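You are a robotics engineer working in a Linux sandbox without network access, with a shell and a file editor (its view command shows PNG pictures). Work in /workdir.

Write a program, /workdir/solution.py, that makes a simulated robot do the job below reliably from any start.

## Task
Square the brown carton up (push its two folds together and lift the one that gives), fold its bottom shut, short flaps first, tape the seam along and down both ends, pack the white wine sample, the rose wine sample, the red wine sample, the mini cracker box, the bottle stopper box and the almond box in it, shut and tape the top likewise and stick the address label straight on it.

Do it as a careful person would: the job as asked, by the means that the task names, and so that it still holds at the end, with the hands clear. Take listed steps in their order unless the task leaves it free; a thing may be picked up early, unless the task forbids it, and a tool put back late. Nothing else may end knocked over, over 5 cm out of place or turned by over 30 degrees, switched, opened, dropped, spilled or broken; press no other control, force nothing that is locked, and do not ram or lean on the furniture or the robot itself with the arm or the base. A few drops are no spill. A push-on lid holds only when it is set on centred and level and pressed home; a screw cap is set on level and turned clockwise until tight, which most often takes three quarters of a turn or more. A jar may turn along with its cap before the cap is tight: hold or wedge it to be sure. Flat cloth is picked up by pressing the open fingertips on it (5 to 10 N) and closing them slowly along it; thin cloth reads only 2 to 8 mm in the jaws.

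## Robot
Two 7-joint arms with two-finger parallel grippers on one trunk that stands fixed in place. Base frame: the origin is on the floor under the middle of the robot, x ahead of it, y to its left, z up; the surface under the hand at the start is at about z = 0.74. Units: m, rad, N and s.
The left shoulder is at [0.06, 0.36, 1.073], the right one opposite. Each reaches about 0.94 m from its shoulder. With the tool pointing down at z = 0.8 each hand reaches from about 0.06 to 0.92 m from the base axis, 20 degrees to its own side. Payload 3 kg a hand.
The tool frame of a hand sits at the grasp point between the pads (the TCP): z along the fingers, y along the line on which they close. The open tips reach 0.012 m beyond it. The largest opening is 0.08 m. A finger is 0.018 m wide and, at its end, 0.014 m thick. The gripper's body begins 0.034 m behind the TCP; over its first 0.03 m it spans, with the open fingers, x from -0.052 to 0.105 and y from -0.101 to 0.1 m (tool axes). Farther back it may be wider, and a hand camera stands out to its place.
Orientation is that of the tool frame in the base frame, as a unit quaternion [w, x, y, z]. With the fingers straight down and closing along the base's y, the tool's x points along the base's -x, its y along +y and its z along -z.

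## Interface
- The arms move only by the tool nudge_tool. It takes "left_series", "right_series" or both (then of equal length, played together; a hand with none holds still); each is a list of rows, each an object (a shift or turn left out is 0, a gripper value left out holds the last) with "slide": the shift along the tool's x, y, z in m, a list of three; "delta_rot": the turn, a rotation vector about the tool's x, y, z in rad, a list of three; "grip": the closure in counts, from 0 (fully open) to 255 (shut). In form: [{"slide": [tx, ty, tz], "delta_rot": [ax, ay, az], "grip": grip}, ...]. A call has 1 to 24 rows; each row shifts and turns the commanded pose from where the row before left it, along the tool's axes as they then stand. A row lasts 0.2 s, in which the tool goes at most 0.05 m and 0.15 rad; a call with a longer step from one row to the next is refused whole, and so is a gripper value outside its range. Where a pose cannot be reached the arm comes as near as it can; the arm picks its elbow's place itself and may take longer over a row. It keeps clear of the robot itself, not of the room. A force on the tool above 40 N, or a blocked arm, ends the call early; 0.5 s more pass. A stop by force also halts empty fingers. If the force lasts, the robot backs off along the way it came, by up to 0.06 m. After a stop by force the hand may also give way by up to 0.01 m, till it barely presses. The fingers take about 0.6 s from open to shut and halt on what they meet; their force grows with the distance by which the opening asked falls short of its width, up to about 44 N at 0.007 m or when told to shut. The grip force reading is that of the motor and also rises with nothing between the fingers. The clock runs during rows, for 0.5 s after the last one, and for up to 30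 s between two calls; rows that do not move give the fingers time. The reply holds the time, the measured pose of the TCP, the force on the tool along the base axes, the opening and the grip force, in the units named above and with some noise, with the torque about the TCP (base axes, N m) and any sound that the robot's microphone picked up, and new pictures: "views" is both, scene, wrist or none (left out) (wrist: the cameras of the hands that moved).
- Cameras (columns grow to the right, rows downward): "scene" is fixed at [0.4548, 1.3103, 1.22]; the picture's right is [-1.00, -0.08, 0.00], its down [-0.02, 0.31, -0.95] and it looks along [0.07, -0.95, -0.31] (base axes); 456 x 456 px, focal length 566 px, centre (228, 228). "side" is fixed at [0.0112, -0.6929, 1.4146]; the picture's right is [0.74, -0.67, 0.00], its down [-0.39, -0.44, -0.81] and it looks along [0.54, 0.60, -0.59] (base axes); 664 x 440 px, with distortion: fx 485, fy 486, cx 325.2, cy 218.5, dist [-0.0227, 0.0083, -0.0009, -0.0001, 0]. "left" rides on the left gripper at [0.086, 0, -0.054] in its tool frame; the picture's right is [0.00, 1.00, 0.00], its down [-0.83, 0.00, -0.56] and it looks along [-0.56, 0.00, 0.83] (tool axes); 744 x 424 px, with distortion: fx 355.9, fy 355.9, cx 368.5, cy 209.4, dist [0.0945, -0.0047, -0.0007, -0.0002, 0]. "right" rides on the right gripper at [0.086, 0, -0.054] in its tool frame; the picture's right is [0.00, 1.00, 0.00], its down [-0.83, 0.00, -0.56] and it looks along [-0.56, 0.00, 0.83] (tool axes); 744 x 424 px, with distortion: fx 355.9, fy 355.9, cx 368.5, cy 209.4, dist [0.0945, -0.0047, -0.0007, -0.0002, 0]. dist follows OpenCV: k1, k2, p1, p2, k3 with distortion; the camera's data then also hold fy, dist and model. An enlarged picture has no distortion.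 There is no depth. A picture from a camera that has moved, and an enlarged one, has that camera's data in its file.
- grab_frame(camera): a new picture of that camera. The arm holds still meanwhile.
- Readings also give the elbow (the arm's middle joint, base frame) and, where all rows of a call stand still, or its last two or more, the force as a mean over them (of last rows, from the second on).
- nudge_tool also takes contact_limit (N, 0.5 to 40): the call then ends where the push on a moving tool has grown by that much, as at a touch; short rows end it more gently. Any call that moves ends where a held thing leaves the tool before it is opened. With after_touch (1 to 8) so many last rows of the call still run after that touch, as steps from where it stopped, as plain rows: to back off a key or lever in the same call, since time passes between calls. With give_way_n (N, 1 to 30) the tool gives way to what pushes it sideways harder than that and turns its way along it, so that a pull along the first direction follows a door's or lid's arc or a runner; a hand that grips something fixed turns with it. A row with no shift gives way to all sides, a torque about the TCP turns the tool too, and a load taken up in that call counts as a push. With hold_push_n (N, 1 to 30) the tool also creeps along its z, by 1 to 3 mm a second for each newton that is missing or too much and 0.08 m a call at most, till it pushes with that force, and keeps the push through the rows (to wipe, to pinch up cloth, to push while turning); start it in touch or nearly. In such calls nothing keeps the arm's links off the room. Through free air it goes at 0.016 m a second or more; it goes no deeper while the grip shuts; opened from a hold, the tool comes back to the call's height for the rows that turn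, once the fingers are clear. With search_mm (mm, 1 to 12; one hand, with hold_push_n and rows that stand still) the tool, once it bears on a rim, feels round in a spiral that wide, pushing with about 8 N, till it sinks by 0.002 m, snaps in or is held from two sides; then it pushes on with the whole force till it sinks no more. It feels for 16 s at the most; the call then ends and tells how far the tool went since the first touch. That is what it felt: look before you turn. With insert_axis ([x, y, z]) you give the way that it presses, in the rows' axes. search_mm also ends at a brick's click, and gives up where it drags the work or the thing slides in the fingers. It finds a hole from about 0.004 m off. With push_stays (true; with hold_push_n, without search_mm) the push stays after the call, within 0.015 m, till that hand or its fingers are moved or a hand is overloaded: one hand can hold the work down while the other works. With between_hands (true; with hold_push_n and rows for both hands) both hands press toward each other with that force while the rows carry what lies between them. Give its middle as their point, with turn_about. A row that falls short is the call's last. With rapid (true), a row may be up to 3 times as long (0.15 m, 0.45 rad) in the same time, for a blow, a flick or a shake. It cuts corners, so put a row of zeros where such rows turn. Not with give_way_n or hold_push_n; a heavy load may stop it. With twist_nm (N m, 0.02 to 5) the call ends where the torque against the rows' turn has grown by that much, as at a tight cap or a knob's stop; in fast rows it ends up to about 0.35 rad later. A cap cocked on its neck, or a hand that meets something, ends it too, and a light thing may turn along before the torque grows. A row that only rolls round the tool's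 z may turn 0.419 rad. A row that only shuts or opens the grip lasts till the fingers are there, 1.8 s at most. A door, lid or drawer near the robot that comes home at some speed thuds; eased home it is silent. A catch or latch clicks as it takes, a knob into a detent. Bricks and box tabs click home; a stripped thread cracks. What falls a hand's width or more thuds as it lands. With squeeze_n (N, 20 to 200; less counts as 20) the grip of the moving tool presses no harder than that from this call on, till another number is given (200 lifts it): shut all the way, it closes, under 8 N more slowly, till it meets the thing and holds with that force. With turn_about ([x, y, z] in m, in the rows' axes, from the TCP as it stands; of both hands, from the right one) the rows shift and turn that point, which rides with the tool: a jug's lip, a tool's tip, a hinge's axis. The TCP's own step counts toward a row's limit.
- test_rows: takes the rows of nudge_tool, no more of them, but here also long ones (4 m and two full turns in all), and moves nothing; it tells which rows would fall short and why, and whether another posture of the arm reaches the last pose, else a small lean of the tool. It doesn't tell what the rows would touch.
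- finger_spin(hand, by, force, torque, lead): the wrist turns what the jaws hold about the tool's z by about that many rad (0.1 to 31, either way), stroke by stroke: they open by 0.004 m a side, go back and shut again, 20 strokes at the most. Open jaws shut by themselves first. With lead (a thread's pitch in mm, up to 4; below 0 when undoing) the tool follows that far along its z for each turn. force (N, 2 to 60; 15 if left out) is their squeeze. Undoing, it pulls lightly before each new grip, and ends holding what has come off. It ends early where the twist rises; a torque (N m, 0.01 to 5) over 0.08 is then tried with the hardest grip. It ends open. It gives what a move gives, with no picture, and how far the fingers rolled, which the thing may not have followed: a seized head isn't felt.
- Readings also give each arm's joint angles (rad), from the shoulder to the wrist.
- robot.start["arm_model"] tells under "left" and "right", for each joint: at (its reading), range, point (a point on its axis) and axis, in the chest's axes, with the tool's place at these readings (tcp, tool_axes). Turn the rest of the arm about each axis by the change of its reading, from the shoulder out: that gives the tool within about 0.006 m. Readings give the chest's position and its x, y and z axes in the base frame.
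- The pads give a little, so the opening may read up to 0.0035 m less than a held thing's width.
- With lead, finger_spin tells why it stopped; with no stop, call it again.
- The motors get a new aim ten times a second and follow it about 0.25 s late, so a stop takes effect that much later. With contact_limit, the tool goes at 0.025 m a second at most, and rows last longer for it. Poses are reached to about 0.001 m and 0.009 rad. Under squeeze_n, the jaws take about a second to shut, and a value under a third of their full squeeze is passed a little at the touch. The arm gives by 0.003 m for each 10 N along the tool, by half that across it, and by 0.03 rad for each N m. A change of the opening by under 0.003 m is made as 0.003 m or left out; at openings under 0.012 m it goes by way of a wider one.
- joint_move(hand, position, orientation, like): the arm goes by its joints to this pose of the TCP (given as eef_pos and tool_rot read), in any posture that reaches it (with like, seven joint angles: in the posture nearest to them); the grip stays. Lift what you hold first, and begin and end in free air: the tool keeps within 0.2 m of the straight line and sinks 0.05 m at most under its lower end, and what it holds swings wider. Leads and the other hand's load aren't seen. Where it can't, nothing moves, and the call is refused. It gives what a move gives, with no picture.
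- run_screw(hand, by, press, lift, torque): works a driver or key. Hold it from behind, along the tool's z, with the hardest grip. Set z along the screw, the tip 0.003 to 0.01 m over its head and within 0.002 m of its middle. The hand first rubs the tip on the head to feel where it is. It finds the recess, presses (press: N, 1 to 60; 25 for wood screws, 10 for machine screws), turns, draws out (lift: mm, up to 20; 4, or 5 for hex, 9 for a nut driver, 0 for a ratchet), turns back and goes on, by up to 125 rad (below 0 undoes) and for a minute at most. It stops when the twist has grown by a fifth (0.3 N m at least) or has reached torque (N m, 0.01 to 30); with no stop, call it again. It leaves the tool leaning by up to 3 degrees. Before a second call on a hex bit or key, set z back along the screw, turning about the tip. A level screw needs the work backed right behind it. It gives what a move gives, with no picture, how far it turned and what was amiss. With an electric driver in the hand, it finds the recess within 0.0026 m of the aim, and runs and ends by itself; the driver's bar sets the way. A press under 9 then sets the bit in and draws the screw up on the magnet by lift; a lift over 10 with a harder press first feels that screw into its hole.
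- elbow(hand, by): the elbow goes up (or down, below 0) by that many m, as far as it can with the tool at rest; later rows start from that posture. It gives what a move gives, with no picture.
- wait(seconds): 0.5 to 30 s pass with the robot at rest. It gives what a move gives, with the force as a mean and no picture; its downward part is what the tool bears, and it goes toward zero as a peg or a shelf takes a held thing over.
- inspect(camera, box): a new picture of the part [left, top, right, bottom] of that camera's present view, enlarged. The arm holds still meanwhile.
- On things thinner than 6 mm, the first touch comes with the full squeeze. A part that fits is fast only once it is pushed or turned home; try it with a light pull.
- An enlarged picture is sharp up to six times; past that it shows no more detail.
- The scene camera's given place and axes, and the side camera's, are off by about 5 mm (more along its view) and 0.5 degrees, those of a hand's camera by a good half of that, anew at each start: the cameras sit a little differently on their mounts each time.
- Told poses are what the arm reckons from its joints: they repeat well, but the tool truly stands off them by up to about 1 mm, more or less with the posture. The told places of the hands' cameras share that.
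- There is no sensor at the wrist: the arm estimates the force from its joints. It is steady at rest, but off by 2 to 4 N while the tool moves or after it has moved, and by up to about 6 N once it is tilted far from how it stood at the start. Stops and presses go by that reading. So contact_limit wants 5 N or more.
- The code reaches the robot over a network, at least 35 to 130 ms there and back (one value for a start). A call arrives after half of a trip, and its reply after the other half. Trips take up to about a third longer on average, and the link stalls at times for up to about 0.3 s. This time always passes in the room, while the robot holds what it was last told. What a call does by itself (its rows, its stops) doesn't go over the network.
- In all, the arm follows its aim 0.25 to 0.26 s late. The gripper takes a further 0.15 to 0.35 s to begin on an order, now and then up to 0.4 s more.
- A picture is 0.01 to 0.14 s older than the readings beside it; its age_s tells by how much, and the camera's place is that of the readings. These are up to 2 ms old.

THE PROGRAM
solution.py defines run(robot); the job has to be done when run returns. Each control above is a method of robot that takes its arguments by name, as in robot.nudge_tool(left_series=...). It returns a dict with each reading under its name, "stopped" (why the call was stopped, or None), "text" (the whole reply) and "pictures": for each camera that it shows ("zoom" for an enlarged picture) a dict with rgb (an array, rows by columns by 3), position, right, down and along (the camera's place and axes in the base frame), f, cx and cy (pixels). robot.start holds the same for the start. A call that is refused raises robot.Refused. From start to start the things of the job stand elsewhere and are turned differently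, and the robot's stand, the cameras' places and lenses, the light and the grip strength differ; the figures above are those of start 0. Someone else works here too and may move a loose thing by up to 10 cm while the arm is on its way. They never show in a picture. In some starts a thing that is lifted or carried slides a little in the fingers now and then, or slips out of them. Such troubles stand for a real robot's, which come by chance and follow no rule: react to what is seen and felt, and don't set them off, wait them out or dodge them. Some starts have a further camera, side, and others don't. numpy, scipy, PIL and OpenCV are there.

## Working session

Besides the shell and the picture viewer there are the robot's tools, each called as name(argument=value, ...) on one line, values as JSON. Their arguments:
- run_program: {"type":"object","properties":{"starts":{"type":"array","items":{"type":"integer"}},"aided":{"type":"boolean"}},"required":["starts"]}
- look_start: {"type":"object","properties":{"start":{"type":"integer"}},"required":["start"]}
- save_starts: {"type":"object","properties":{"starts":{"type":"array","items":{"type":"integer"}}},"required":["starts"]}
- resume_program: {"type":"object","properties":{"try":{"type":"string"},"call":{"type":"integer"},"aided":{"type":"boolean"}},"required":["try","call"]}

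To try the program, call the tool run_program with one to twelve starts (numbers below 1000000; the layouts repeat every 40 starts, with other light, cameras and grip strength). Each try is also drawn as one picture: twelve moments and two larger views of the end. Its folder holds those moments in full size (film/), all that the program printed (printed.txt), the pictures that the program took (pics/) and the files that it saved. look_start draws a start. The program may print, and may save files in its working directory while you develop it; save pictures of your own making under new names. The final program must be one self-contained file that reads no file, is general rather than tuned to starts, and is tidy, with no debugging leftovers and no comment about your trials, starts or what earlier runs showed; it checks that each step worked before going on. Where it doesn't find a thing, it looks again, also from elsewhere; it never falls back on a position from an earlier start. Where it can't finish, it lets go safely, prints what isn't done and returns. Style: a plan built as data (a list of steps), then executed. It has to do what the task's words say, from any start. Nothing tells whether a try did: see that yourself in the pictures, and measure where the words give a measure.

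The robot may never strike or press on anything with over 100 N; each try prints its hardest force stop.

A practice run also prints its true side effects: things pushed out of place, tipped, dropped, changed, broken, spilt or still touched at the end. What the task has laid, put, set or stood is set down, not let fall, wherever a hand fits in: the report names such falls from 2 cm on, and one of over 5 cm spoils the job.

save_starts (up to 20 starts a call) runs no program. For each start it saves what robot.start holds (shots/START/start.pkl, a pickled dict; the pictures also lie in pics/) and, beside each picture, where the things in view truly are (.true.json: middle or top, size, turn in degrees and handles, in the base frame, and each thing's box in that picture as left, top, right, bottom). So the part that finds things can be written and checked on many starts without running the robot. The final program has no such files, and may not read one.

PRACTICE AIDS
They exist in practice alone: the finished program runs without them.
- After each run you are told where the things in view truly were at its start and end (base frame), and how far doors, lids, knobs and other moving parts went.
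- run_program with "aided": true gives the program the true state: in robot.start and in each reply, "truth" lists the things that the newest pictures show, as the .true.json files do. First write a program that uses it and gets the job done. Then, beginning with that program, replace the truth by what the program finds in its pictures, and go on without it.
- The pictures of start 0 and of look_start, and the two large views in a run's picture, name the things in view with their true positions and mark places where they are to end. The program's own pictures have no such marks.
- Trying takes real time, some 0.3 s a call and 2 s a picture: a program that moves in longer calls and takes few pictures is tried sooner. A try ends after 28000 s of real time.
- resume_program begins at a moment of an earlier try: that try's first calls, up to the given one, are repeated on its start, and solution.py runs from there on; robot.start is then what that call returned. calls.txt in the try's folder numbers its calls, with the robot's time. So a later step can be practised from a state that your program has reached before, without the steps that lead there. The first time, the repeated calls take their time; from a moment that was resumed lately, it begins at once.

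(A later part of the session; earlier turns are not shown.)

```bash
cd /workdir && cat src/c_rig.py src/d_things.py src/e_views.py src/f_eyes.py
```

```text
# ---------------------------------------------------------------- moving the robot

TIP = 0.012
OPEN = 0.08
REST = {hand: (vec(0.42, 0.46 * SIDE[hand], 1.14), aimed(-UP, -AHEAD)) for hand in HANDS}


class Rig:
    """The robot's controls, with poses in the base frame."""

    def __init__(self, robot):
        self.robot = robot
        self.reading = robot.start
        self.arms = {hand: Arm(robot.start, hand) for hand in HANDS}
        self.aim = {hand: self.pose(hand) for hand in HANDS}

    def pose(self, hand):
        w, x, y, z = self.reading[hand + "_tool_rot"]
        return np.array(self.reading[hand + "_eef_pos"]), Rotation.from_quat([x, y, z, w]).as_matrix()

    def force(self, hand):
        return np.array(self.reading[hand + "_contact_force"])

    def width(self, hand):
        return self.reading[hand + "_grip_width"]

    def joints(self, hand):
        return np.array(self.reading[hand + "_joint angles"])

    def call(self, control, **arguments):
        try:
            self.reading = getattr(self.robot, control)(**arguments)
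        except self.robot.Refused as refusal:
            raise Trouble(f"{control} was refused: {refusal}") from None
        if self.reading["stopped"]:
            self.aim = {hand: self.pose(hand) for hand in HANDS}
        return self.reading["stopped"]

    def wait(self, seconds):
        self.call("wait", seconds=seconds)

    def grip(self, openings, squeeze=None):
        """Opens or shuts hands, given as {hand: opening}; a squeeze holds until the next one is given."""
        rows = {hand + "_series": [{"grip": round(255 * (1 - opening / OPEN))}] for hand, opening in openings.items()}
        self.call("nudge_tool", **rows, **({"squeeze_n": squeeze} if squeeze else {}))

    def stations(self, ways, pace, swing):
        """The ways cut into rows, each a {hand: pose}."""
        rows, here = [], {hand: self.aim[hand] for hand in ways}
        for poses in zip(*ways.values()):
            there = dict(zip(ways, poses))
            steps = [apart(here[hand], there[hand]) for hand in ways]
            count = max(1, *(max(distance / pace, angle / swing) for distance, angle in steps))
            rows += [{hand: between(here[hand], there[hand], share) for hand in ways}
                     for share in span(0, 1, 1 / count)]
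            here = there
        return rows

    def follow(self, ways, pace=0.045, swing=0.14, gently=False, pressing=False, touch=None, **options):
        """Takes the hands along {hand: poses} together. With touch (N), tells whether they met something."""
        if touch:
            options["contact_limit"] = touch
        rows = self.stations(ways, pace, swing)
        size = 20 if gently else 24
        for first in range(0, len(rows), size):
            part = rows[first:first + size]
            if gently:
                part = self.eased(part)
            series = {hand + "_series": self.series(hand, [row[hand] for row in part]) for hand in ways}
            stopped = self.call("nudge_tool", **series, **options)
            if stopped and touch and "as much as was asked" in stopped:
                return True
            if stopped:
                raise Trouble(stopped)
            for hand in ways:
                distance, angle = apart(self.pose(hand), self.aim[hand])
                short = distance > 0.016 or angle > 0.07
                if short or not (pressing or touch):
                    self.aim[hand] = self.pose(hand)
                if short:
                    raise Trouble(f"the {hand} hand fell short by {distance:.3f} m and {angle:.2f} rad")
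        return False

    def eased(self, rows):
        """The rows with the first and the last cut up, for a soft start and stop."""
        def part(a, b, share):
            return {hand: between(a[hand], b[hand], share) for hand in b}

        if len(rows) == 1:
            rows = [part(self.aim, rows[0], 0.5), rows[0]]
        return ([part(self.aim, rows[0], share) for share in (0.15, 0.5)] + rows[:-1]
                + [part(rows[-2], rows[-1], share) for share in (0.5, 0.85)] + rows[-1:])

    def series(self, hand, poses):
        rows = []
        for p, rotation in poses:
            p0, rotation0 = self.aim[hand]
            rows.append({"slide": (rotation0.T @ (p - p0)).tolist(),
                         "delta_rot": to_rotvec(rotation0.T @ rotation).tolist()})
            self.aim[hand] = p, rotation
        return rows

    def move(self, hand, *poses, **options):
        return self.follow({hand: poses}, **options)

    def shift(self, hand, *shifts, **options):
        """Moves a hand by one shift after another."""
        return self.move(hand, *(moved(self.aim[hand], shift) for shift in np.cumsum(shifts, 0)), **options)

    def rise(self, hand, z, **options):
        """Lifts a hand straight up to a height, if it is lower."""
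        if self.aim[hand][0][2] < z - 0.005:
            self.shift(hand, UP * (z - self.aim[hand][0][2]), **options)

    def swing(self, hand, pose, *then):
        """Goes through free air by the joints, into a posture that suits the poses that come next."""
        other = self.arms[OTHER[hand]].balls(self.joints(OTHER[hand])[None])[0]
        posture, comfort = self.arms[hand].plan([pose, *then], self.joints(hand), other)
        if comfort < 0.25: log('  COMFORT', hand, '%.2f' % comfort)  # dev
        self.swing_as(hand, pose, posture)
        return comfort

    def swing_as(self, hand, pose, posture):
        x, y, z, w = Rotation.from_matrix(pose[1]).as_quat().tolist()
        stopped = self.call("joint_move", hand=hand, position=pose[0].tolist(), orientation=[w, x, y, z],
                            like=posture.tolist())
        self.aim[hand] = self.pose(hand)
        if stopped:
            raise Trouble(stopped)

    def rest(self, hand):
        self.swing(hand, REST[hand])


# ---------------------------------------------------------------- the things of the job

LENGTH, WIDTH, DEPTH, FLAP = 0.241, 0.172, 0.101, 0.086
BOTTOM_UP, UPRIGHT = TABLE + DEPTH + FLAP, TABLE + DEPTH + 0.002
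ROLLER = vec(0.141, -0.0505, 0)
ROLLER_RADIUS = 0.012


@dataclass
class Place:
    """Where a thing is: its middle and the bearing of its length."""
    middle: np.ndarray
    yaw: float

    @property
    def along(self):
        return heading(self.yaw)

    @property
    def across(self):
        return heading(self.yaw + 90)

    def at(self, along=0.0, across=0.0, up=0.0):
        return self.middle + along * self.along + across * self.across + up * UP


@dataclass(frozen=True)
class Item:
    """A thing to pack: where along the box the hand lets go of it, and how far from the middle it is then shoved."""
    name: str
    size: tuple
    along: float
    shove: float


ITEMS = [
    Item("white wine sample", (0.1, 0.036, 0.036), 0.0245, 0.062),
    Item("rose wine sample", (0.1, 0.036, 0.036), -0.0255, 0.062),
    Item("red wine sample", (0.1, 0.036, 0.036), 0.0245, 0.043),
    Item("mini cracker box", (0.085, 0.042, 0.034), -0.0255, 0.038),
    Item("bottle stopper box", (0.072, 0.032, 0.032), 0.002, 0),
    Item("almond box", (0.068, 0.042, 0.03), 0.0, 0),
]

# ---------------------------------------------------------------- pictures

def tones(rgb):
    """Lightness, red against green and green against blue, all as logarithms."""
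    r, g, b = np.moveaxis(np.log(rgb.astype(np.float32) + 12), -1, 0)
    return np.stack([(r + g + b) / 3, r - g, g - b], -1)


class View:
    """A picture from a hand's camera."""

    def __init__(self, hand, picture):
        self.hand, self.picture = hand, picture
        self.tones = tones(cv2.GaussianBlur(picture["rgb"], (0, 0), 0.7))
        self.clear = np.ones(self.tones.shape[:2], np.float32)
        self.table = np.zeros(3, np.float32)
        self.mount(np.zeros(6))

    def mount(self, error):
        """Corrects the camera's told place by a shift and a turn in its own axes."""
        told = np.column_stack([self.picture[axis] for axis in ("right", "down", "along")])
        self.position = self.picture["position"] + told @ error[:3]
        self.axes = told @ from_rotvec(error[3:])

    def pixels(self, points):
        local = (points - self.position) @ self.axes
        x, y = np.moveaxis(np.clip(local[..., :2] / np.maximum(local[..., 2:], 1e-3), -2, 2), -1, 0)
        k1, k2, p1, p2, k3 = self.picture.get("dist", np.zeros(5))
        square = np.minimum(x * x + y * y, 2)
        stretch = 1 + square * (k1 + square * (k2 + square * k3))
        u = x * stretch + 2 * p1 * x * y + p2 * (square + 2 * x * x)
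        v = y * stretch + 2 * p2 * x * y + p1 * (square + 2 * y * y)
        f = self.picture["f"]
        return np.stack([self.picture["cx"] + f * u, self.picture["cy"] + self.picture.get("fy", f) * v], -1)

    def rays(self, pixels):
        """Unit directions in the camera's axes."""
        f = self.picture["f"]
        lens = np.array([[f, 0, self.picture["cx"]], [0, self.picture.get("fy", f), self.picture["cy"]], [0, 0, 1]])
        flat = cv2.undistortPoints(pixels[:, None], lens, np.array(self.picture.get("dist", np.zeros(5)), float))[:, 0]
        rays = np.column_stack([flat, np.ones(len(flat))])
        return rays / np.linalg.norm(rays, axis=1, keepdims=True)

    def hide(self, middles, radii):
        """Marks what balls cover as not to be looked at."""
        depths = (middles - self.position) @ self.axes[:, 2]
        ranges = np.linalg.norm(middles - self.position, axis=1)
        for pixel, depth, reach, radius in zip(self.pixels(middles), depths, ranges, radii):
            if depth > 0.45 * reach > radius / 2:
                size = self.picture["f"] * (radius + 0.005) * reach / depth ** 2
                cv2.circle(self.clear, np.round(pixel).astype(int).tolist(), round(size), 0, -1)


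def sampled(image, pixels):
    """An image's values at a table of pixels, zero outside of it."""
    return cv2.remap(image, pixels.astype(np.float32), None, cv2.INTER_LINEAR)

class Eyes:
    """truth stand-in"""
    def __init__(self, rig):
        self.rig = rig

    def flat_carton(self):
        peek('scene'); t = TRUTH['brown carton']
        return Place(at_height(t['centre'], TABLE), t['yaw'])

    def tube(self, guess):
        peek('scene'); peek('side'); t = TRUTH['brown carton']; a = TRUTH['brown carton right wall']['now']
        return Place(at_height(t['centre'], TABLE) + 0.17 * (heading(t['yaw']) * cos(a) + UP * sin(a)) + 0.002 * UP, t['yaw']), a

    def box(self, guess):
        peek('scene'); peek('side')
        end = 'bottom' if guess.middle[2] > 0.88 else 'top'
        P = [vec(*TRUTH['brown carton %s %s flap' % (s, end)]['pivot']) for s in ('front', 'back')]
        box = Place((P[0] + P[1]) / 2, wrap(bearing(TRUTH['brown carton front %s flap' % end]['axis']), 180))
        log('BOX', box.middle, '%.1f' % box.yaw)
        return box

    def gun(self):
        peek('right'); t = TRUTH['red tape gun']
        return Place(vec(*t['centre']), t['yaw'])

    def item(self, name):
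        peek('left'); t = TRUTH[name]
        return Place(vec(*t['centre']), t['yaw'])


    def label(self):
        t = TRUTH['address label']
        return Place(vec(*t['centre']), t['yaw'] + 90)
```

```bash
cd /workdir && cat src/g_square.py src/h_flaps.py src/i_tape.py
```

```text
# ---------------------------------------------------------------- squaring the carton up

def squeeze_poses(flat):
    """The poses of the hand that stops one fold and of the hand that lifts the other."""
    x = flat.along
    stop = flat.at(-0.135, 0, 0.013), leaning(-x, 8, -x)
    lift = flat.at(0.308, 0, 0.014), leaning(-x, 5, x)
    return stop, lift


def corner_pose(hinge, x, angle, press):
    """The lifting hand on the rising corner, when the wall under it stands at an angle on its hinge."""
    rotation = leaning(-x, np.interp(angle, [32, 70, 95], [5, 40, 45]), x)
    corner = hinge + (0.17 - press) * (x * cos(angle) + UP * sin(angle)) + 0.002 * UP
    return corner + rotation @ vec(0.0095, 0, np.interp(angle, [32, 60], [-0.004, 0.002])), rotation


def square_up(job):
    rig, flat = job.rig, job.eyes.flat_carton()
    x = flat.along
    stop, lift = squeeze_poses(flat)
    stopper, lifter = LEFT, RIGHT
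    rig.grip({stopper: 0.048, lifter: 0.048})
    rig.swing(lifter, moved(lift, 0.2 * UP), lift, *(corner_pose(flat.at(0.12), x, a, 0) for a in (32, 70, 110)))
    rig.swing(stopper, moved(stop, 0.2 * UP), stop)
    rig.follow({stopper: [moved(stop, 0.03 * UP)], lifter: [moved(lift, 0.03 * UP)]})
    rig.follow({stopper: [stop], lifter: [lift]}, pace=0.004)
    if not rig.shift(lifter, -0.045 * x, pace=0.002, touch=8):
        raise Trouble("the folds were not met")
    rig.shift(lifter, -0.008 * x + 0.006 * UP, pace=0.002, pressing=True)
    peek('scene')  # dev
    for _ in range(3):
        rig.shift(lifter, -0.003 * x, pace=0.002, pressing=True)
        peek('scene')  # dev
    fold = rig.pose(lifter)[0]
    rig.move(lifter, *((fold + 0.17 * (x * (cos(a) - cos(5)) + UP * (sin(a) - sin(5))) - x * 0.008 * (1 - a / 34), lift[1])
                       for a in span(5, 32, 3.3)), pressing=True)
    peek('scene')  # dev
    hinge = at_height(rig.pose(stopper)[0], TABLE + 0.003) + 0.25 * x
    log('hinge', hinge, vec(*TRUTH['brown carton']['centre']) + 0.12 * x)  # dev

    def raised(angle):
        slid = np.interp(angle, [55, 70, 90, 104, 134], [0, 0.017, 0.032, 0.045, 0.091])
        return corner_pose(hinge + slid * x, x, angle, np.interp(angle, [105, 125], [0.004, 0.002]))

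    def yielding(angle):
        share = np.interp(angle, [60, 104], [0, 1])
        return stop[0] + 0.025 * share * UP, leaning(-x, 8 + 12 * share, -x)

    angles = span(32, 104, 3)
    rig.follow({lifter: list(map(raised, angles)), stopper: list(map(yielding, angles))}, pressing=True)
    peek('scene')  # dev
    rig.shift(stopper, -0.01 * x + 0.02 * UP, -0.1 * x + 0.15 * UP)
    peek('scene')  # dev
    rig.move(lifter, *map(raised, span(104, 134, 3)), pressing=True)
    peek('scene')  # dev
    rig.wait(3)
    rig.move(lifter, *(corner_pose(hinge + 0.089 * x, x, a, np.interp(a, [100, 130], [-0.003, 0])) for a in span(134, 78, 3)), pressing=True)
    peek('scene')  # dev
    rig.shift(lifter, 0.05 * x + 0.05 * UP)
    job.tube, angle = job.eyes.tube(flat)
    if angle < 65:
        raise Trouble("the carton fell flat again")
    rig.rest(stopper)


def stand_up(job):
    rig, tube = job.rig, job.tube
    x, y = tube.along, tube.across
    hand = RIGHT
    grasp = tube.at(0, -0.115), aimed(y, x)

    def tipped(angle):
        return grasp[0] + UP * np.interp(angle, [0, 20, 50, 90], [0.06, 0.14, 0.2, 0.16]) + y * 0.1 * angle / 90, turn(-x, angle) @ grasp[1]

    spot = Place(vec(0.54, 0.0, BOTTOM_UP), 0)
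    down = spot.at(-0.01, -0.086, 0.065), aimed(-UP, -spot.along)
    before = grasp[0] - 0.05 * y, grasp[1]
    over = grasp[0] - 0.06 * y + 0.12 * UP, turn(-x, 40) @ grasp[1]
    carry = [tipped(a) for a in (0, 10, 20, 35, 50, 70, 90)] + [moved(down, 0.075 * UP)]
    rig.grip({hand: 0.048})
    rig.swing(hand, over, before, grasp, *carry, down)
    rig.move(hand, before)
    rig.move(hand, grasp, pace=0.02)
    rig.grip({hand: 0})
    rig.move(hand, *carry, moved(down, 0.015 * UP), gently=True, pace=0.03, swing=0.1)
    peek('scene')  # dev
    rig.move(hand, moved(down, -0.008 * UP), pace=0.002, touch=6)
    rig.grip({hand: 0.03})
    rig.shift(hand, 0.1 * UP)
    job.box = job.eyes.box(spot)


# ---------------------------------------------------------------- folding the flaps
# The box's length points away from the robot, its "across" to the robot's left.

def far_hand(box):
    """The hand that has the shorter way to the box's far end."""
    return LEFT if box.middle[1] > 0 else RIGHT


def short_flap_pose(box, hand, angle):
    """An open hand whose inner finger has folded the short flap at its end to an angle."""
    end, camera = (1 if hand == far_hand(box) else -1), SIDE[far_hand(box)]
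    lever = np.interp(angle, [0, 40], [0.06, 0.05])
    inward = lever * sin(angle) - 0.002 * cos(angle) - np.interp(angle, [80, 110], [0.054, 0.042])
    height = lever * cos(angle) + 0.002 * sin(angle) - 0.004 + TIP
    return box.at(end * (LENGTH / 2 - inward), -0.0265 * camera, height), aimed(-UP, camera * box.across)


def fold_short_flaps(job):
    rig, box = job.rig, job.box
    far = far_hand(box)

    def sweep(first, last):
        rig.follow({hand: [short_flap_pose(box, hand, a) for a in span(first, last, 8)] for hand in HANDS},
                   pressing=True)

    rig.grip({LEFT: OPEN, RIGHT: OPEN})
    for hand in (far, OTHER[far]):
        ready = short_flap_pose(box, hand, -15)
        above = moved(ready, 0.05 * UP)
        aside = moved(above, 0.08 * UP + 0.15 * SIDE[hand] * box.across - 0.05 * box.along * (hand == far))
        rig.swing(hand, aside, above, ready, short_flap_pose(box, hand, 122))
        rig.move(hand, above, ready)
    sweep(-15, 122)
    peek('side')  # dev
    rig.wait(5)
    sweep(122, 50)
    rig.follow({hand: [(at_height(rig.aim[hand][0], box.middle[2] + 0.115), rig.aim[hand][1])] for hand in HANDS})
    job.holder = far
    job.box = job.eyes.box(box)


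def edge_pose(box, side, angle, press, lean=15):
    """An open hand with both fingertips on the edge of the long flap at one side, folded to an angle."""
    outward = side * box.across
    rotation = leaning(outward, lean, outward)
    edge = box.at(0, side * (WIDTH / 2 - FLAP * sin(angle)), FLAP * cos(angle) + 0.00175 * sin(angle) - press)
    return edge - TIP * rotation[:, 2], rotation


def crease_long_flap(rig, box, hand, midway=None):
    side = SIDE[hand]

    def pressed(angle):
        return edge_pose(box, side, angle, 0.0045, np.interp(angle, [0, 35, 60], [15, 30, 15]) if midway else 15)

    rig.move(hand, edge_pose(box, side, 0, -0.05), edge_pose(box, side, 0, -0.012))
    rig.move(hand, pressed(0), pace=0.002, pressing=True)
    rig.move(hand, *map(pressed, span(0, 35, 4)), pressing=True)
    peek('side')  # dev
    if midway:
        midway()
    rig.move(hand, *map(pressed, span(35, 88, 5)), pressing=True)
    peek('side')  # dev
    rig.wait(4)
    rig.move(hand, *(edge_pose(box, side, a, np.interp(a, [30, 88], [-0.005, 0.002])) for a in span(88, 30, 7)))
    rig.shift(hand, 0.06 * UP + 0.1 * side * box.across, 0.04 * UP + 0.1 * side * box.across)


def fold_long_flaps(job):
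    rig, box, holder = job.rig, job.box, job.holder
    folder = OTHER[holder]
    hold = box.at(0, 0.05 * SIDE[holder], TIP - 0.004), aimed(-UP, SIDE[holder] * box.across)
    ready = {hand: moved(edge_pose(box, SIDE[hand], 0, -0.1), 0.15 * SIDE[hand] * box.across) for hand in HANDS}

    def let_go():
        rig.shift(holder, 0.03 * UP, pace=0.01)
        rig.shift(holder, 0.085 * UP)
        rig.move(holder, ready[holder])

    rig.shift(folder, 0.3 * SIDE[folder] * box.across + 0.08 * UP)
    rig.swing(folder, ready[folder], edge_pose(box, SIDE[folder], 0, 0), edge_pose(box, SIDE[folder], 88, 0))
    rig.move(holder, moved(hold, 0.11 * UP), moved(hold, 0.04 * UP))
    rig.move(holder, hold, pace=0.005, pressing=True)
    peek('side')  # dev
    crease_long_flap(rig, box, folder, let_go)
    box = job.eyes.box(box)
    crease_long_flap(rig, box, holder)
    job.box = job.eyes.box(box)


# ---------------------------------------------------------------- taping
# The right hand holds the gun upright from the side and draws it from the far end toward the robot.

def gun_grasp(gun):
    return at_height(gun.at(-0.036, -0.018), TABLE + 0.043), aimed(-UP, -gun.along)


def gun_raising(gun):
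    """The poses that lift the gun off the table and roll it onto its edge."""
    p, rotation = gun_grasp(gun)
    edge = gun.at(0, -0.0445, -0.029)
    lifted = [(p + height * UP, rotation) for height in (0.002, 0.006, 0.012, 0.02, 0.03, 0.045, 0.06, 0.075)]
    rolled = [(edge + turn(gun.along, a) @ (p - edge) + (0.075 + 0.0015 * a) * UP, turn(gun.along, a) @ rotation)
              for a in (3, 7, 13, 20, 30, 45, 60, 75, 90)]
    return lifted + rolled


def roller_pose(box, roller, along, up, lean):
    """The hand's pose with the roller's middle at a place of the box, the handle leaning toward the robot."""
    rotation = aimed(box.across, UP * cos(lean) - box.along * sin(lean))
    return box.at(along, 0, up) - rotation @ roller, rotation


def take_gun(job):
    rig = job.rig
    rig.grip({RIGHT: 0.05})
    rig.swing(RIGHT, (vec(0.5, -0.36, 1.05), aimed(-UP, -AHEAD)))
    gun = job.gun = job.eyes.gun()
    grasp = gun_grasp(gun)
    job.roller = grasp[1].T @ (gun.at(*ROLLER) - grasp[0])
    rig.move(RIGHT, moved(grasp, 0.06 * UP))
    rig.move(RIGHT, grasp, pace=0.01)
    rig.grip({RIGHT: 0}, squeeze=200)
    rig.move(RIGHT, *gun_raising(gun), gently=True)


def lay_tape(job):
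    rig, box = job.rig, job.box
    wall = LENGTH / 2 + 0.002 + ROLLER_RADIUS

    def at(along, up, lean):
        return roller_pose(box, job.roller, along, up, lean)

    def see(along, up, half=0.06):  # dev
        zoom('scene', box.at(along, 0, up), half); peek('side'); p, R = rig.pose(RIGHT)  # dev
        c = p + R @ job.roller - box.middle; log('    roller', np.round([c @ box.along, c @ box.across, c[2]], 4), rig.reading['right_torque'], rig.joints(RIGHT))  # dev

    shut = box.at(-0.02, 0, TIP + 0.002 - 0.006), aimed(-UP, -box.along)
    rig.move(RIGHT, moved(at(wall + 0.03, 0.04, 0), -0.2 * box.across), gently=True)
    rig.move(RIGHT, at(wall + 0.03, -0.055, 0), gently=True)
    log(rig.joints(RIGHT))  # dev
    rig.swing(LEFT, moved(shut, 0.13 * UP + 0.12 * box.across), moved(shut, 0.1 * UP), shut)
    rig.move(LEFT, moved(shut, 0.1 * UP), moved(shut, 0.05 * UP))
    rig.move(LEFT, shut, pace=0.005, pressing=True)
    rig.move(RIGHT, at(wall - 0.003, -0.055, 0), pace=0.004, pressing=True)
    corner = LENGTH / 2 + 0.002
    rig.move(RIGHT, at(wall - 0.003, 0.002, -10), *(at(corner + (0.009 + 0.001 * sin(a)) * cos(a), 0.002 + 0.0105 * sin(a), -10) for a in span(0, 90, 15)),
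             at(0.095, 0.0115, 0), pace=0.004, pressing=True)
    rotation = leaning(box.across, 40, box.across)
    steady = box.at(-0.02, 0.055, 0.008 - 0.005) - TIP * rotation[:, 2], rotation
    rig.shift(LEFT, 0.04 * UP, pace=0.01)
    rig.shift(LEFT, 0.03 * UP + 0.05 * box.across - 0.03 * box.along)
    rig.move(LEFT, moved(steady, 0.04 * UP + 0.02 * box.across - 0.03 * box.along), moved(steady, 0.015 * UP))
    rig.move(LEFT, steady, pace=0.002, pressing=True)
    rig.move(RIGHT, *(at(s, 0.0115, np.interp(s, [-corner, 0.03, 0.095], [48, 8, 0])) for s in span(0.095, -corner, 0.01)), pace=0.02, pressing=True)
    rig.move(RIGHT, *(at(-corner - 0.009 * sin(a), 0.002 + 0.0105 * cos(a), 48 + a / 13) for a in span(0, 90, 15)),
             at(-wall + 0.003, -0.057, 55), pace=0.004, pressing=True)
    rig.move(RIGHT, *(at(-wall + 0.002, -0.057, lean) for lean in span(55, 37, 2)), pace=0.008, pressing=True)
    if "snap" not in rig.reading["text"]:
        raise Trouble("the tape was not cut")
    rig.move(RIGHT, at(-wall - 0.025, -0.057, 40), pace=0.006)
    see(-wall, -0.03)  # dev
    rig.shift(LEFT, 0.02 * UP + 0.01 * box.across, 0.12 * UP + 0.15 * box.across)
    rig.move(RIGHT, at(-wall - 0.04, 0.06, 30), gently=True)
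    rig.rest(LEFT)


def put_gun_back(job):
    rig = job.rig
    way = gun_raising(job.gun)[::-1]
    rig.move(RIGHT, (at_height(way[0][0], rig.aim[RIGHT][0][2]), way[0][1]), *way[:-2], gently=True)
    rig.move(RIGHT, moved(gun_grasp(job.gun), -0.004 * UP), pace=0.002, touch=6)
    rig.grip({RIGHT: 0.05})
    rig.shift(RIGHT, 0.04 * UP, 0.2 * UP)
    log(job.eyes.gun(), job.gun)  # dev
```

```bash
cd /workdir && cat src/j_pack.py src/k_label.py src/x_plan.py src/z_dev.py tools/build.py tools/data.py tools/env.py
```

```text
# ---------------------------------------------------------------- turning the box over and packing it

def wall_pose(hand, middle, across, roll, press):
    """An open hand with its fingertips on a long wall, at one side of a point in the box, rolled with the box."""
    outward = SIDE[hand] * across
    rotation = turn(across, roll) @ leaning(outward, 80, UP)
    return middle + outward * (WIDTH / 2 + 0.004 - press) - TIP * rotation[:, 2], rotation


def quarter_turns(box, spot):
    """Two quarter turns, each a list of (grip point, across, roll): onto the box's end, and on onto its bottom."""
    def carried(first, last, across, roll):
        return [(first, box.across, roll), (at_height(first, 0.99), box.across, roll),
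                (at_height((first + last) / 2, 0.99), unit(box.across + across), roll + 45),
                (at_height(last, 0.99), across, roll + 90), (last, across, roll + 90)]

    level = TABLE + LENGTH / 2 + 0.062
    return [carried(box.at(-0.06, 0, -0.04), at_height(box.at(0.055), level), box.across, -30),
            carried(at_height(box.at(0.009), level), spot.at(0.06, 0, -0.015), spot.across, -90)]


def turn_over(job):
    rig = job.rig
    box = job.eyes.box(job.box)
    spot = Place(vec(0.56, 0.02, UPRIGHT), 0)

    def poses(stages, press):
        return {hand: [wall_pose(hand, *stage, press) for stage in stages] for hand in HANDS}

    first, second = quarter_turns(box, spot)
    rig.grip({LEFT: OPEN, RIGHT: OPEN})
    for hand, way in poses(first + second, -0.03).items():
        rig.swing(hand, moved(way[0], 0.17 * UP + 0.05 * SIDE[hand] * box.across), *way)
    for stages in (first, second):
        middle, across, roll = stages[-1]
        rig.follow(poses(stages[:1], -0.03))
        rig.follow(poses(stages[:1], 0.004), pace=0.004, pressing=True)
        rig.follow(poses(stages[1:-1] + [(middle + 0.012 * UP, across, roll)], 0.004), pace=0.02, swing=0.1, gently=True, pressing=True)
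        peek('side')  # dev
        rig.follow(poses([(middle - 0.002 * UP, across, roll)], 0.004), pace=0.002, pressing=True)
        peek('side')  # dev
        rig.follow(poses(stages[-1:], -0.03), pace=0.006)
        peek('side')  # dev
    rig.follow({hand: [moved(rig.aim[hand], 0.04 * SIDE[hand] * box.across + 0.25 * UP)] for hand in HANDS})
    rig.rest(RIGHT)
    job.box = job.eyes.box(spot)


def inside_pose(box, along, z):
    """The left hand in the open box, which it fills from side to side; it leans to get nearer to an end."""
    lean = np.interp(along, [-0.0255, -0.013, 0.008, 0.0245], [-10, 0, 0, 10])
    return at_height(box.at(along, -0.0255), z), leaning(-box.along, lean, box.across)


def pack(job, item):
    rig = job.rig
    place = job.eyes.item(item.name)
    box = job.box
    length, width, height = item.size
    over = inside_pose(box, 0, 1.0)
    toward = unit(at_height(rig.arms[LEFT].points[1] - place.middle, 0))
    for lean in (0, 10, 20, 30):
        grasps = []
        for way in (1, -1):
            rotation = turn(np.cross(UP, toward), lean) @ aimed(-UP, way * place.along)
            grasps.append((at_height(place.middle, TABLE + height - 0.012 * abs(rotation[2, 1])), rotation))
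        lifted = lambda g: (at_height(g[0] + 0.06 * toward, 1.0), g[1])
        scores = [rig.arms[LEFT].plan([moved(g, 0.15 * UP), g, lifted(g), over])[1] for g in grasps]
        if max(scores) > 0.1:
            break
    grasp = grasps[np.argmax(scores)]
    log('lean', lean, scores)
    rig.grip({LEFT: width + 0.024})
    rig.swing(LEFT, moved(grasp, 0.2 * UP), grasp, lifted(grasp), over)
    rig.move(LEFT, moved(grasp, 0.03 * UP))
    rig.move(LEFT, grasp, pace=0.01)
    rig.grip({LEFT: 0}, squeeze=20)
    rig.move(LEFT, moved(grasp, 0.05 * UP), lifted(grasp), over, gently=True)
    ready = 0.835 if item.along == 0 else 0.81
    rig.move(LEFT, inside_pose(box, 0, 0.88), inside_pose(box, item.along, ready), gently=True, pace=0.02)
    rig.move(LEFT, inside_pose(box, item.along, 0.796 if item.along > 0.01 else 0.785), pace=0.002, touch=6)
    log(rig.joints(LEFT), rig.pose(LEFT)[0])  # dev
    rig.grip({LEFT: width + 0.01})
    rig.shift(LEFT, 0.025 * UP, pace=0.01)

    def show():  # dev
        peek('left')  # dev
        for i in ITEMS[:ITEMS.index(item) + 1]:  # dev
            t = TRUTH[i.name]; c = vec(*t['centre']) - box.middle; log('    ', i.name, np.round([c @ box.along, c @ box.across, t['centre'][2]], 3), wrap(t['yaw'] - box.yaw - 90, 180), t['tilt'])  # dev

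    show()  # dev
    if item.shove:
        side = np.sign(item.along)
        rig.grip({LEFT: 0})
        rig.move(LEFT, inside_pose(box, -0.016 * side, 0.805), pace=0.02)
        rig.move(LEFT, inside_pose(box, -0.016 * side, 0.787), pace=0.002, touch=6)
        rig.move(LEFT, inside_pose(box, 0, 0.779), pace=0.004)
        rig.grip({LEFT: 2 * (item.shove - 0.022)})
        show(); job.eyes.box(box)
        rig.move(LEFT, inside_pose(box, 0.008 * side, 0.779), pace=0.004)
        show(); job.eyes.box(box)
        if item is ITEMS[1]:
            rig.move(LEFT, inside_pose(box, -0.008 * side, 0.779), pace=0.004)
            rig.move(LEFT, inside_pose(box, 0.004 * side, 0.779), pace=0.004)
        rig.shift(LEFT, 0.03 * UP - 0.004 * side * box.along, pace=0.01)
        show()  # dev
    rig.move(LEFT, inside_pose(box, 0, 0.88), over, pace=0.03)
    job.box = job.eyes.box(box)

# ---------------------------------------------------------------- the label
# The right hand pinches the label's overhanging end at its right corner.

LABEL = (0.114, 0.076)
PINCH = (-0.046, -0.026)


def pinch_rotation(place, skew, pitch=0, hang=0):
    """The hand on a label that lies like a place; with hang, the label's far end points that much down."""
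    way = heading(place.yaw + 90 - skew)
    return turn(place.across, hang) @ aimed(way * cos(pitch) - UP * sin(pitch), np.cross(UP, way))


def take_label(job):
    rig = job.rig
    label = job.eyes.label()

    def peeled(skew, length, hang, pitch):
        return (label.at(PINCH[0] + length * (1 - cos(hang)), PINCH[1], length * sin(hang)),
                pinch_rotation(label, skew, pitch, hang))

    def way(skew):
        pinch = peeled(skew, 0, 0, 25)
        aside = moved(pinch, -0.045 * heading(label.yaw + 90 - skew))
        return [moved(aside, 0.12 * UP), aside, pinch, peeled(skew, 0.015, 25, 20), peeled(skew, 0.034, 40, 5),
                peeled(skew, 0.06, 55, 0), peeled(skew, 0.115, 65, 0), moved(peeled(skew, 0.1, 90, 0), 0.09 * UP)]

    job.skew = max((0, 20, -15), key=lambda skew: min(rig.arms[RIGHT].plan(way(skew))[1], 0.2))
    above, aside, pinch, *peeling, hanging = way(job.skew)
    rig.grip({RIGHT: 0.027})
    rig.swing(RIGHT, *way(job.skew))
    rig.move(RIGHT, aside)
    rig.move(RIGHT, pinch, pace=0.01)
    def see():  # dev
        zoom('side', rig.aim[RIGHT][0] + 0.04 * label.along, 0.1); t = TRUTH['address label']; p, R = rig.pose(RIGHT); log(t['centre'], t['yaw'], t['tilt'], t['foot_top_z'], R.T @ (t['centre'] - p), rig.force(RIGHT))  # dev
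    rig.grip({RIGHT: 0.012})
    see()
    rig.move(RIGHT, *peeling[:2], pace=0.004)
    see()
    rig.grip({RIGHT: 0}, squeeze=200)
    see()
    rig.move(RIGHT, peeling[2], pace=0.006)
    see()
    rig.move(RIGHT, peeling[3], pace=0.006)
    see()
    rig.move(RIGHT, hanging, gently=True, pace=0.02)
    see()


def stick_label(job):
    rig, box = job.rig, job.box
    top = box.at(0, -0.043, 0.002)
    free = LABEL[0] / 2 - PINCH[0]

    def see():  # dev
        zoom('scene', top + 0.03 * UP, 0.1); log(TRUTH['address label'])  # dev

    def pose(along, up, hang):
        return top + along * box.along + PINCH[1] * box.across + up * UP, pinch_rotation(box, job.skew, 0, hang)

    rig.move(RIGHT, pose(0.057, 0.16, 80), pose(0.045, free + 0.005, 80), gently=True, pace=0.02)
    see()
    rig.move(RIGHT, pose(0.04, free - 0.006, 78), pace=0.003)
    see()
    rig.move(RIGHT, pose(0.01, 0.08, 70), pace=0.004)
    see()
    rig.move(RIGHT, pose(-0.02, 0.05, 65), pace=0.004)
    see()
    rig.move(RIGHT, pose(-0.035, 0.025, 60), pace=0.004)
    see()
    rig.grip({RIGHT: 0.02})
    see()
    rig.shift(RIGHT, -0.04 * box.across, pace=0.004)
    see()
    rig.shift(RIGHT, -0.04 * box.across + 0.15 * UP)
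    see()

# ---------------------------------------------------------------- the plan

class Job:
    """The robot and what is known of the work so far."""

    def __init__(self, robot):
        self.rig = Rig(robot)
        self.eyes = Eyes(self.rig)


PLAN = [
    ("square", square_up),
    ("stand", stand_up),
    ("shorts", fold_short_flaps),
    ("longs", fold_long_flaps),
    ("gun", take_gun),
    ("tape", lay_tape),
    ("gunback", put_gun_back),
    ("flip", turn_over),
    *(("pack%d" % i, pack, item) for i, item in enumerate(ITEMS)),
    ("shorts2", fold_short_flaps),
    ("longs2", fold_long_flaps),
    ("gun2", take_gun),
    ("tape2", lay_tape),
    ("gunback2", put_gun_back),
    ("label", take_label),
    ("stick", stick_label),
]


import sys, pickle, base64, traceback, time
np.set_printoptions(precision=4, suppress=True, linewidth=200)
_LOG = open('log.txt', 'w'); TRUTH = {}; ROBOT = None
def log(*a): print(*a, file=_LOG, flush=True)
def note(r):
    tr = r.get('truth'); new = {}
    if tr:
        for t in (tr['things'] if isinstance(tr, dict) else tr): new[t['name']] = t
    TRUTH.update(new); return new
def peek(cam, show=True):
    new = note(ROBOT.grab_frame(camera=cam)); c = new.get('brown carton', {})
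    if show: log('   PEEK', cam, c.get('centre'), c.get('yaw'), c.get('tilt'), ' '.join('%s=%.0f' % (''.join(w[0] for w in n.split()[2:]), t['now']) for n, t in sorted(new.items()) if 'now' in t and abs(t['now']) > 0.6 and 'left wall' not in n and 'back wall' not in n))
def zoom(cam, P, half):
    c = CAMS[cam] if cam in CAMS else ROBOT.grab_frame(camera=cam)['pictures'][cam]
    if cam in ('scene', 'side'): CAMS[cam] = c
    d = np.asarray(P) - c['position']; z = d @ c['along']
    u = c['cx'] + c['f'] * (d @ c['right']) / z; v = c['cy'] + c['f'] * (d @ c['down']) / z; h = half * c['f'] / z
    H, W = c['rgb'].shape[:2]
    note(ROBOT.inspect(camera=cam, box=[int(max(0, u - h * W / H)), int(max(0, v - h)), int(min(W, u + h * W / H)), int(min(H, v + h))]))
CAMS = {}
_call = Rig.call
def _logged(self, control, **a):
    aim = dict(self.aim); s = _call(self, control, **a); r = self.reading
    heard = [x for x in r['text'].split('\n') if 'heard' in x]
    for h in HANDS:
        if h + '_series' in a or a.get('hand') == h or np.linalg.norm(self.force(h)) > 7:
            p, R = self.pose(h); e = apart((p, R), aim[h])[1]; F = self.force(h); jm = control == 'joint_move' and a['hand'] == h
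            loud = jm or s or heard or np.linalg.norm(F) > 7 or e > 0.025 or np.linalg.norm(p - aim[h][0]) > 0.004
            log('%s%.1f' % (' ' if loud else '.', r['clock']), h[0], np.round(p, 3), *(('jm', np.round(self.joints(h), 2)) if jm else ('e', np.round((p - aim[h][0]) * 1000).astype(int), '%.2f' % e, 'F', np.round(F).astype(int), 'w%.3f' % self.width(h), np.round(self.joints(h), 2) if e > 0.05 else '')), (s or '')[:70].replace('stopped in ', ''), *[x[:60] for x in heard])
    return s
Rig.call = _logged
def _pack(o):
    if isinstance(o, Place): return {'__place': (o.middle, o.yaw)}
    if isinstance(o, dict): return {k: _pack(v) for k, v in o.items()}
    return o
def _unpack(o):
    if isinstance(o, dict): return Place(*o['__place']) if '__place' in o else {k: _unpack(v) for k, v in o.items()}
    return o
def run(robot):
    global ROBOT
    ROBOT = robot; note(robot.start); job = Job(robot); names = [s[0] for s in PLAN]; first = 0
    CAMS.update({k: v for k, v in robot.start.get('pictures', {}).items() if k in ('scene', 'side')})
    if STATE:
        st = pickle.loads(base64.b64decode(STATE)); first = names.index(FIRST)
        vars(job).update(_unpack(st['job'])); vars(job.eyes).update(_unpack(st['eyes'])); job.rig.aim = {h: st['aim'][h] if apart(st['aim'][h], job.rig.pose(h))[0] < 0.012 else job.rig.pose(h) for h in HANDS}; TRUTH.update(st['truth'])
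    if EXP:
        job.rig.aim = {h: job.rig.pose(h) for h in HANDS}
        try: exp(job)
        except Exception: log(traceback.format_exc()[-500:])
        return
    for step in PLAN[first:]:
        pickle.dump({'job': _pack({k: v for k, v in vars(job).items() if k not in ('rig', 'eyes')}), 'eyes': _pack({k: v for k, v in vars(job.eyes).items() if k != 'rig'}), 'aim': job.rig.aim, 'truth': TRUTH, 'clock': robot.wait(seconds=0.5)['clock']}, open('state_%s.pkl' % step[0].replace(' ', '_'), 'wb'))
        if step[0] == LAST: break
        log('==', step[0])
        try: step[1](job, *step[2:])
        except Exception: log(traceback.format_exc()[-400:] if not isinstance(sys.exc_info()[1], Trouble) else 'TROUBLE %s @%s' % (sys.exc_info()[1], [f.name + ':%d' % f.lineno for f in traceback.extract_tb(sys.exc_info()[2])][1:])); break
    else:
        pickle.dump({'job': _pack({k: v for k, v in vars(job).items() if k not in ('rig', 'eyes')}), 'eyes': _pack({k: v for k, v in vars(job.eyes).items() if k != 'rig'}), 'aim': job.rig.aim, 'truth': TRUTH, 'clock': robot.wait(seconds=0.5)['clock']}, open('state_end.pkl', 'wb'))
"""build.py [RUN STATE [FIRST]] [-l LAST]: dev solution.py; prints try and call for resume"""
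import sys,glob,base64,pickle,re
a=sys.argv[1:]; last=None
if '-l' in a: i=a.index('-l'); last=a[i+1]; del a[i:i+2]
exp=''
if '-x' in a: i=a.index('-x'); exp=open(a[i+1]).read(); del a[i:i+2]
src=''.join(open(f).read() for f in sorted(glob.glob('/workdir/src/[a-z]_*.py')) if not f.endswith('y_run.py'))
state=first=None
if a:
    d=glob.glob('/workdir/runs/%03d_*'%int(a[0]))[0]; raw=open(glob.glob(f'{d}/**/state_{a[1]}.pkl',recursive=True)[0],'rb').read()
    state=base64.b64encode(raw).decode(); first=a[2] if len(a)>2 else a[1]; clock=pickle.loads(raw)['clock']
    c=[l.split() for l in open(d+'/calls.txt') if re.match(r'\d+ ',l)]
    c=min((x for x in c if x[3]=='wait'),key=lambda x:abs(float(x[1])-clock)); print('try',d.split('/')[-1],'call',c[0],'(dt %.2f)'%(float(c[1])-clock))
open('/workdir/solution.py','w').write(src+exp+f'EXP={bool(exp)}\nSTATE={state!r}\nFIRST={first!r}\nLAST={last!r}\n')
compile(open('/workdir/solution.py').read(),'s','exec')
exec(open('/workdir/tools/env.py').read())
def load(name):
    d=pickle.load(open(name if isinstance(name,str) else f'/workdir/data/survey{name}.pkl','rb'))
    for s in d['shots']: s['pic']['rgb']=cv2.imdecode(s['pic']['rgb'],1)
    return d['shots'],d['truth']
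def place(t,turn=0): return Place(vec(*t['centre']),t['yaw']+turn)
"""exec the program's sources for offline work"""
import glob,pickle,sys
sys.path.insert(0,'/workdir/tools')
for _f in sorted(glob.glob('/workdir/src/[a-y]_*.py')): exec(compile(open(_f).read(),_f,'exec'))
np.set_printoptions(precision=3,suppress=True,linewidth=200)
def start(s): return pickle.load(open(f'/workdir/shots/{s}/start.pkl','rb'))
ARM={h:Arm(start(0),h) for h in HANDS}
def show(h,way,tag=''):
    q,c=ARM[h].plan(way); print(tag,h,'c=%.2f'%c,q,'elb',ARM[h].chain(q[None])[2][0,3]); return q,c
```

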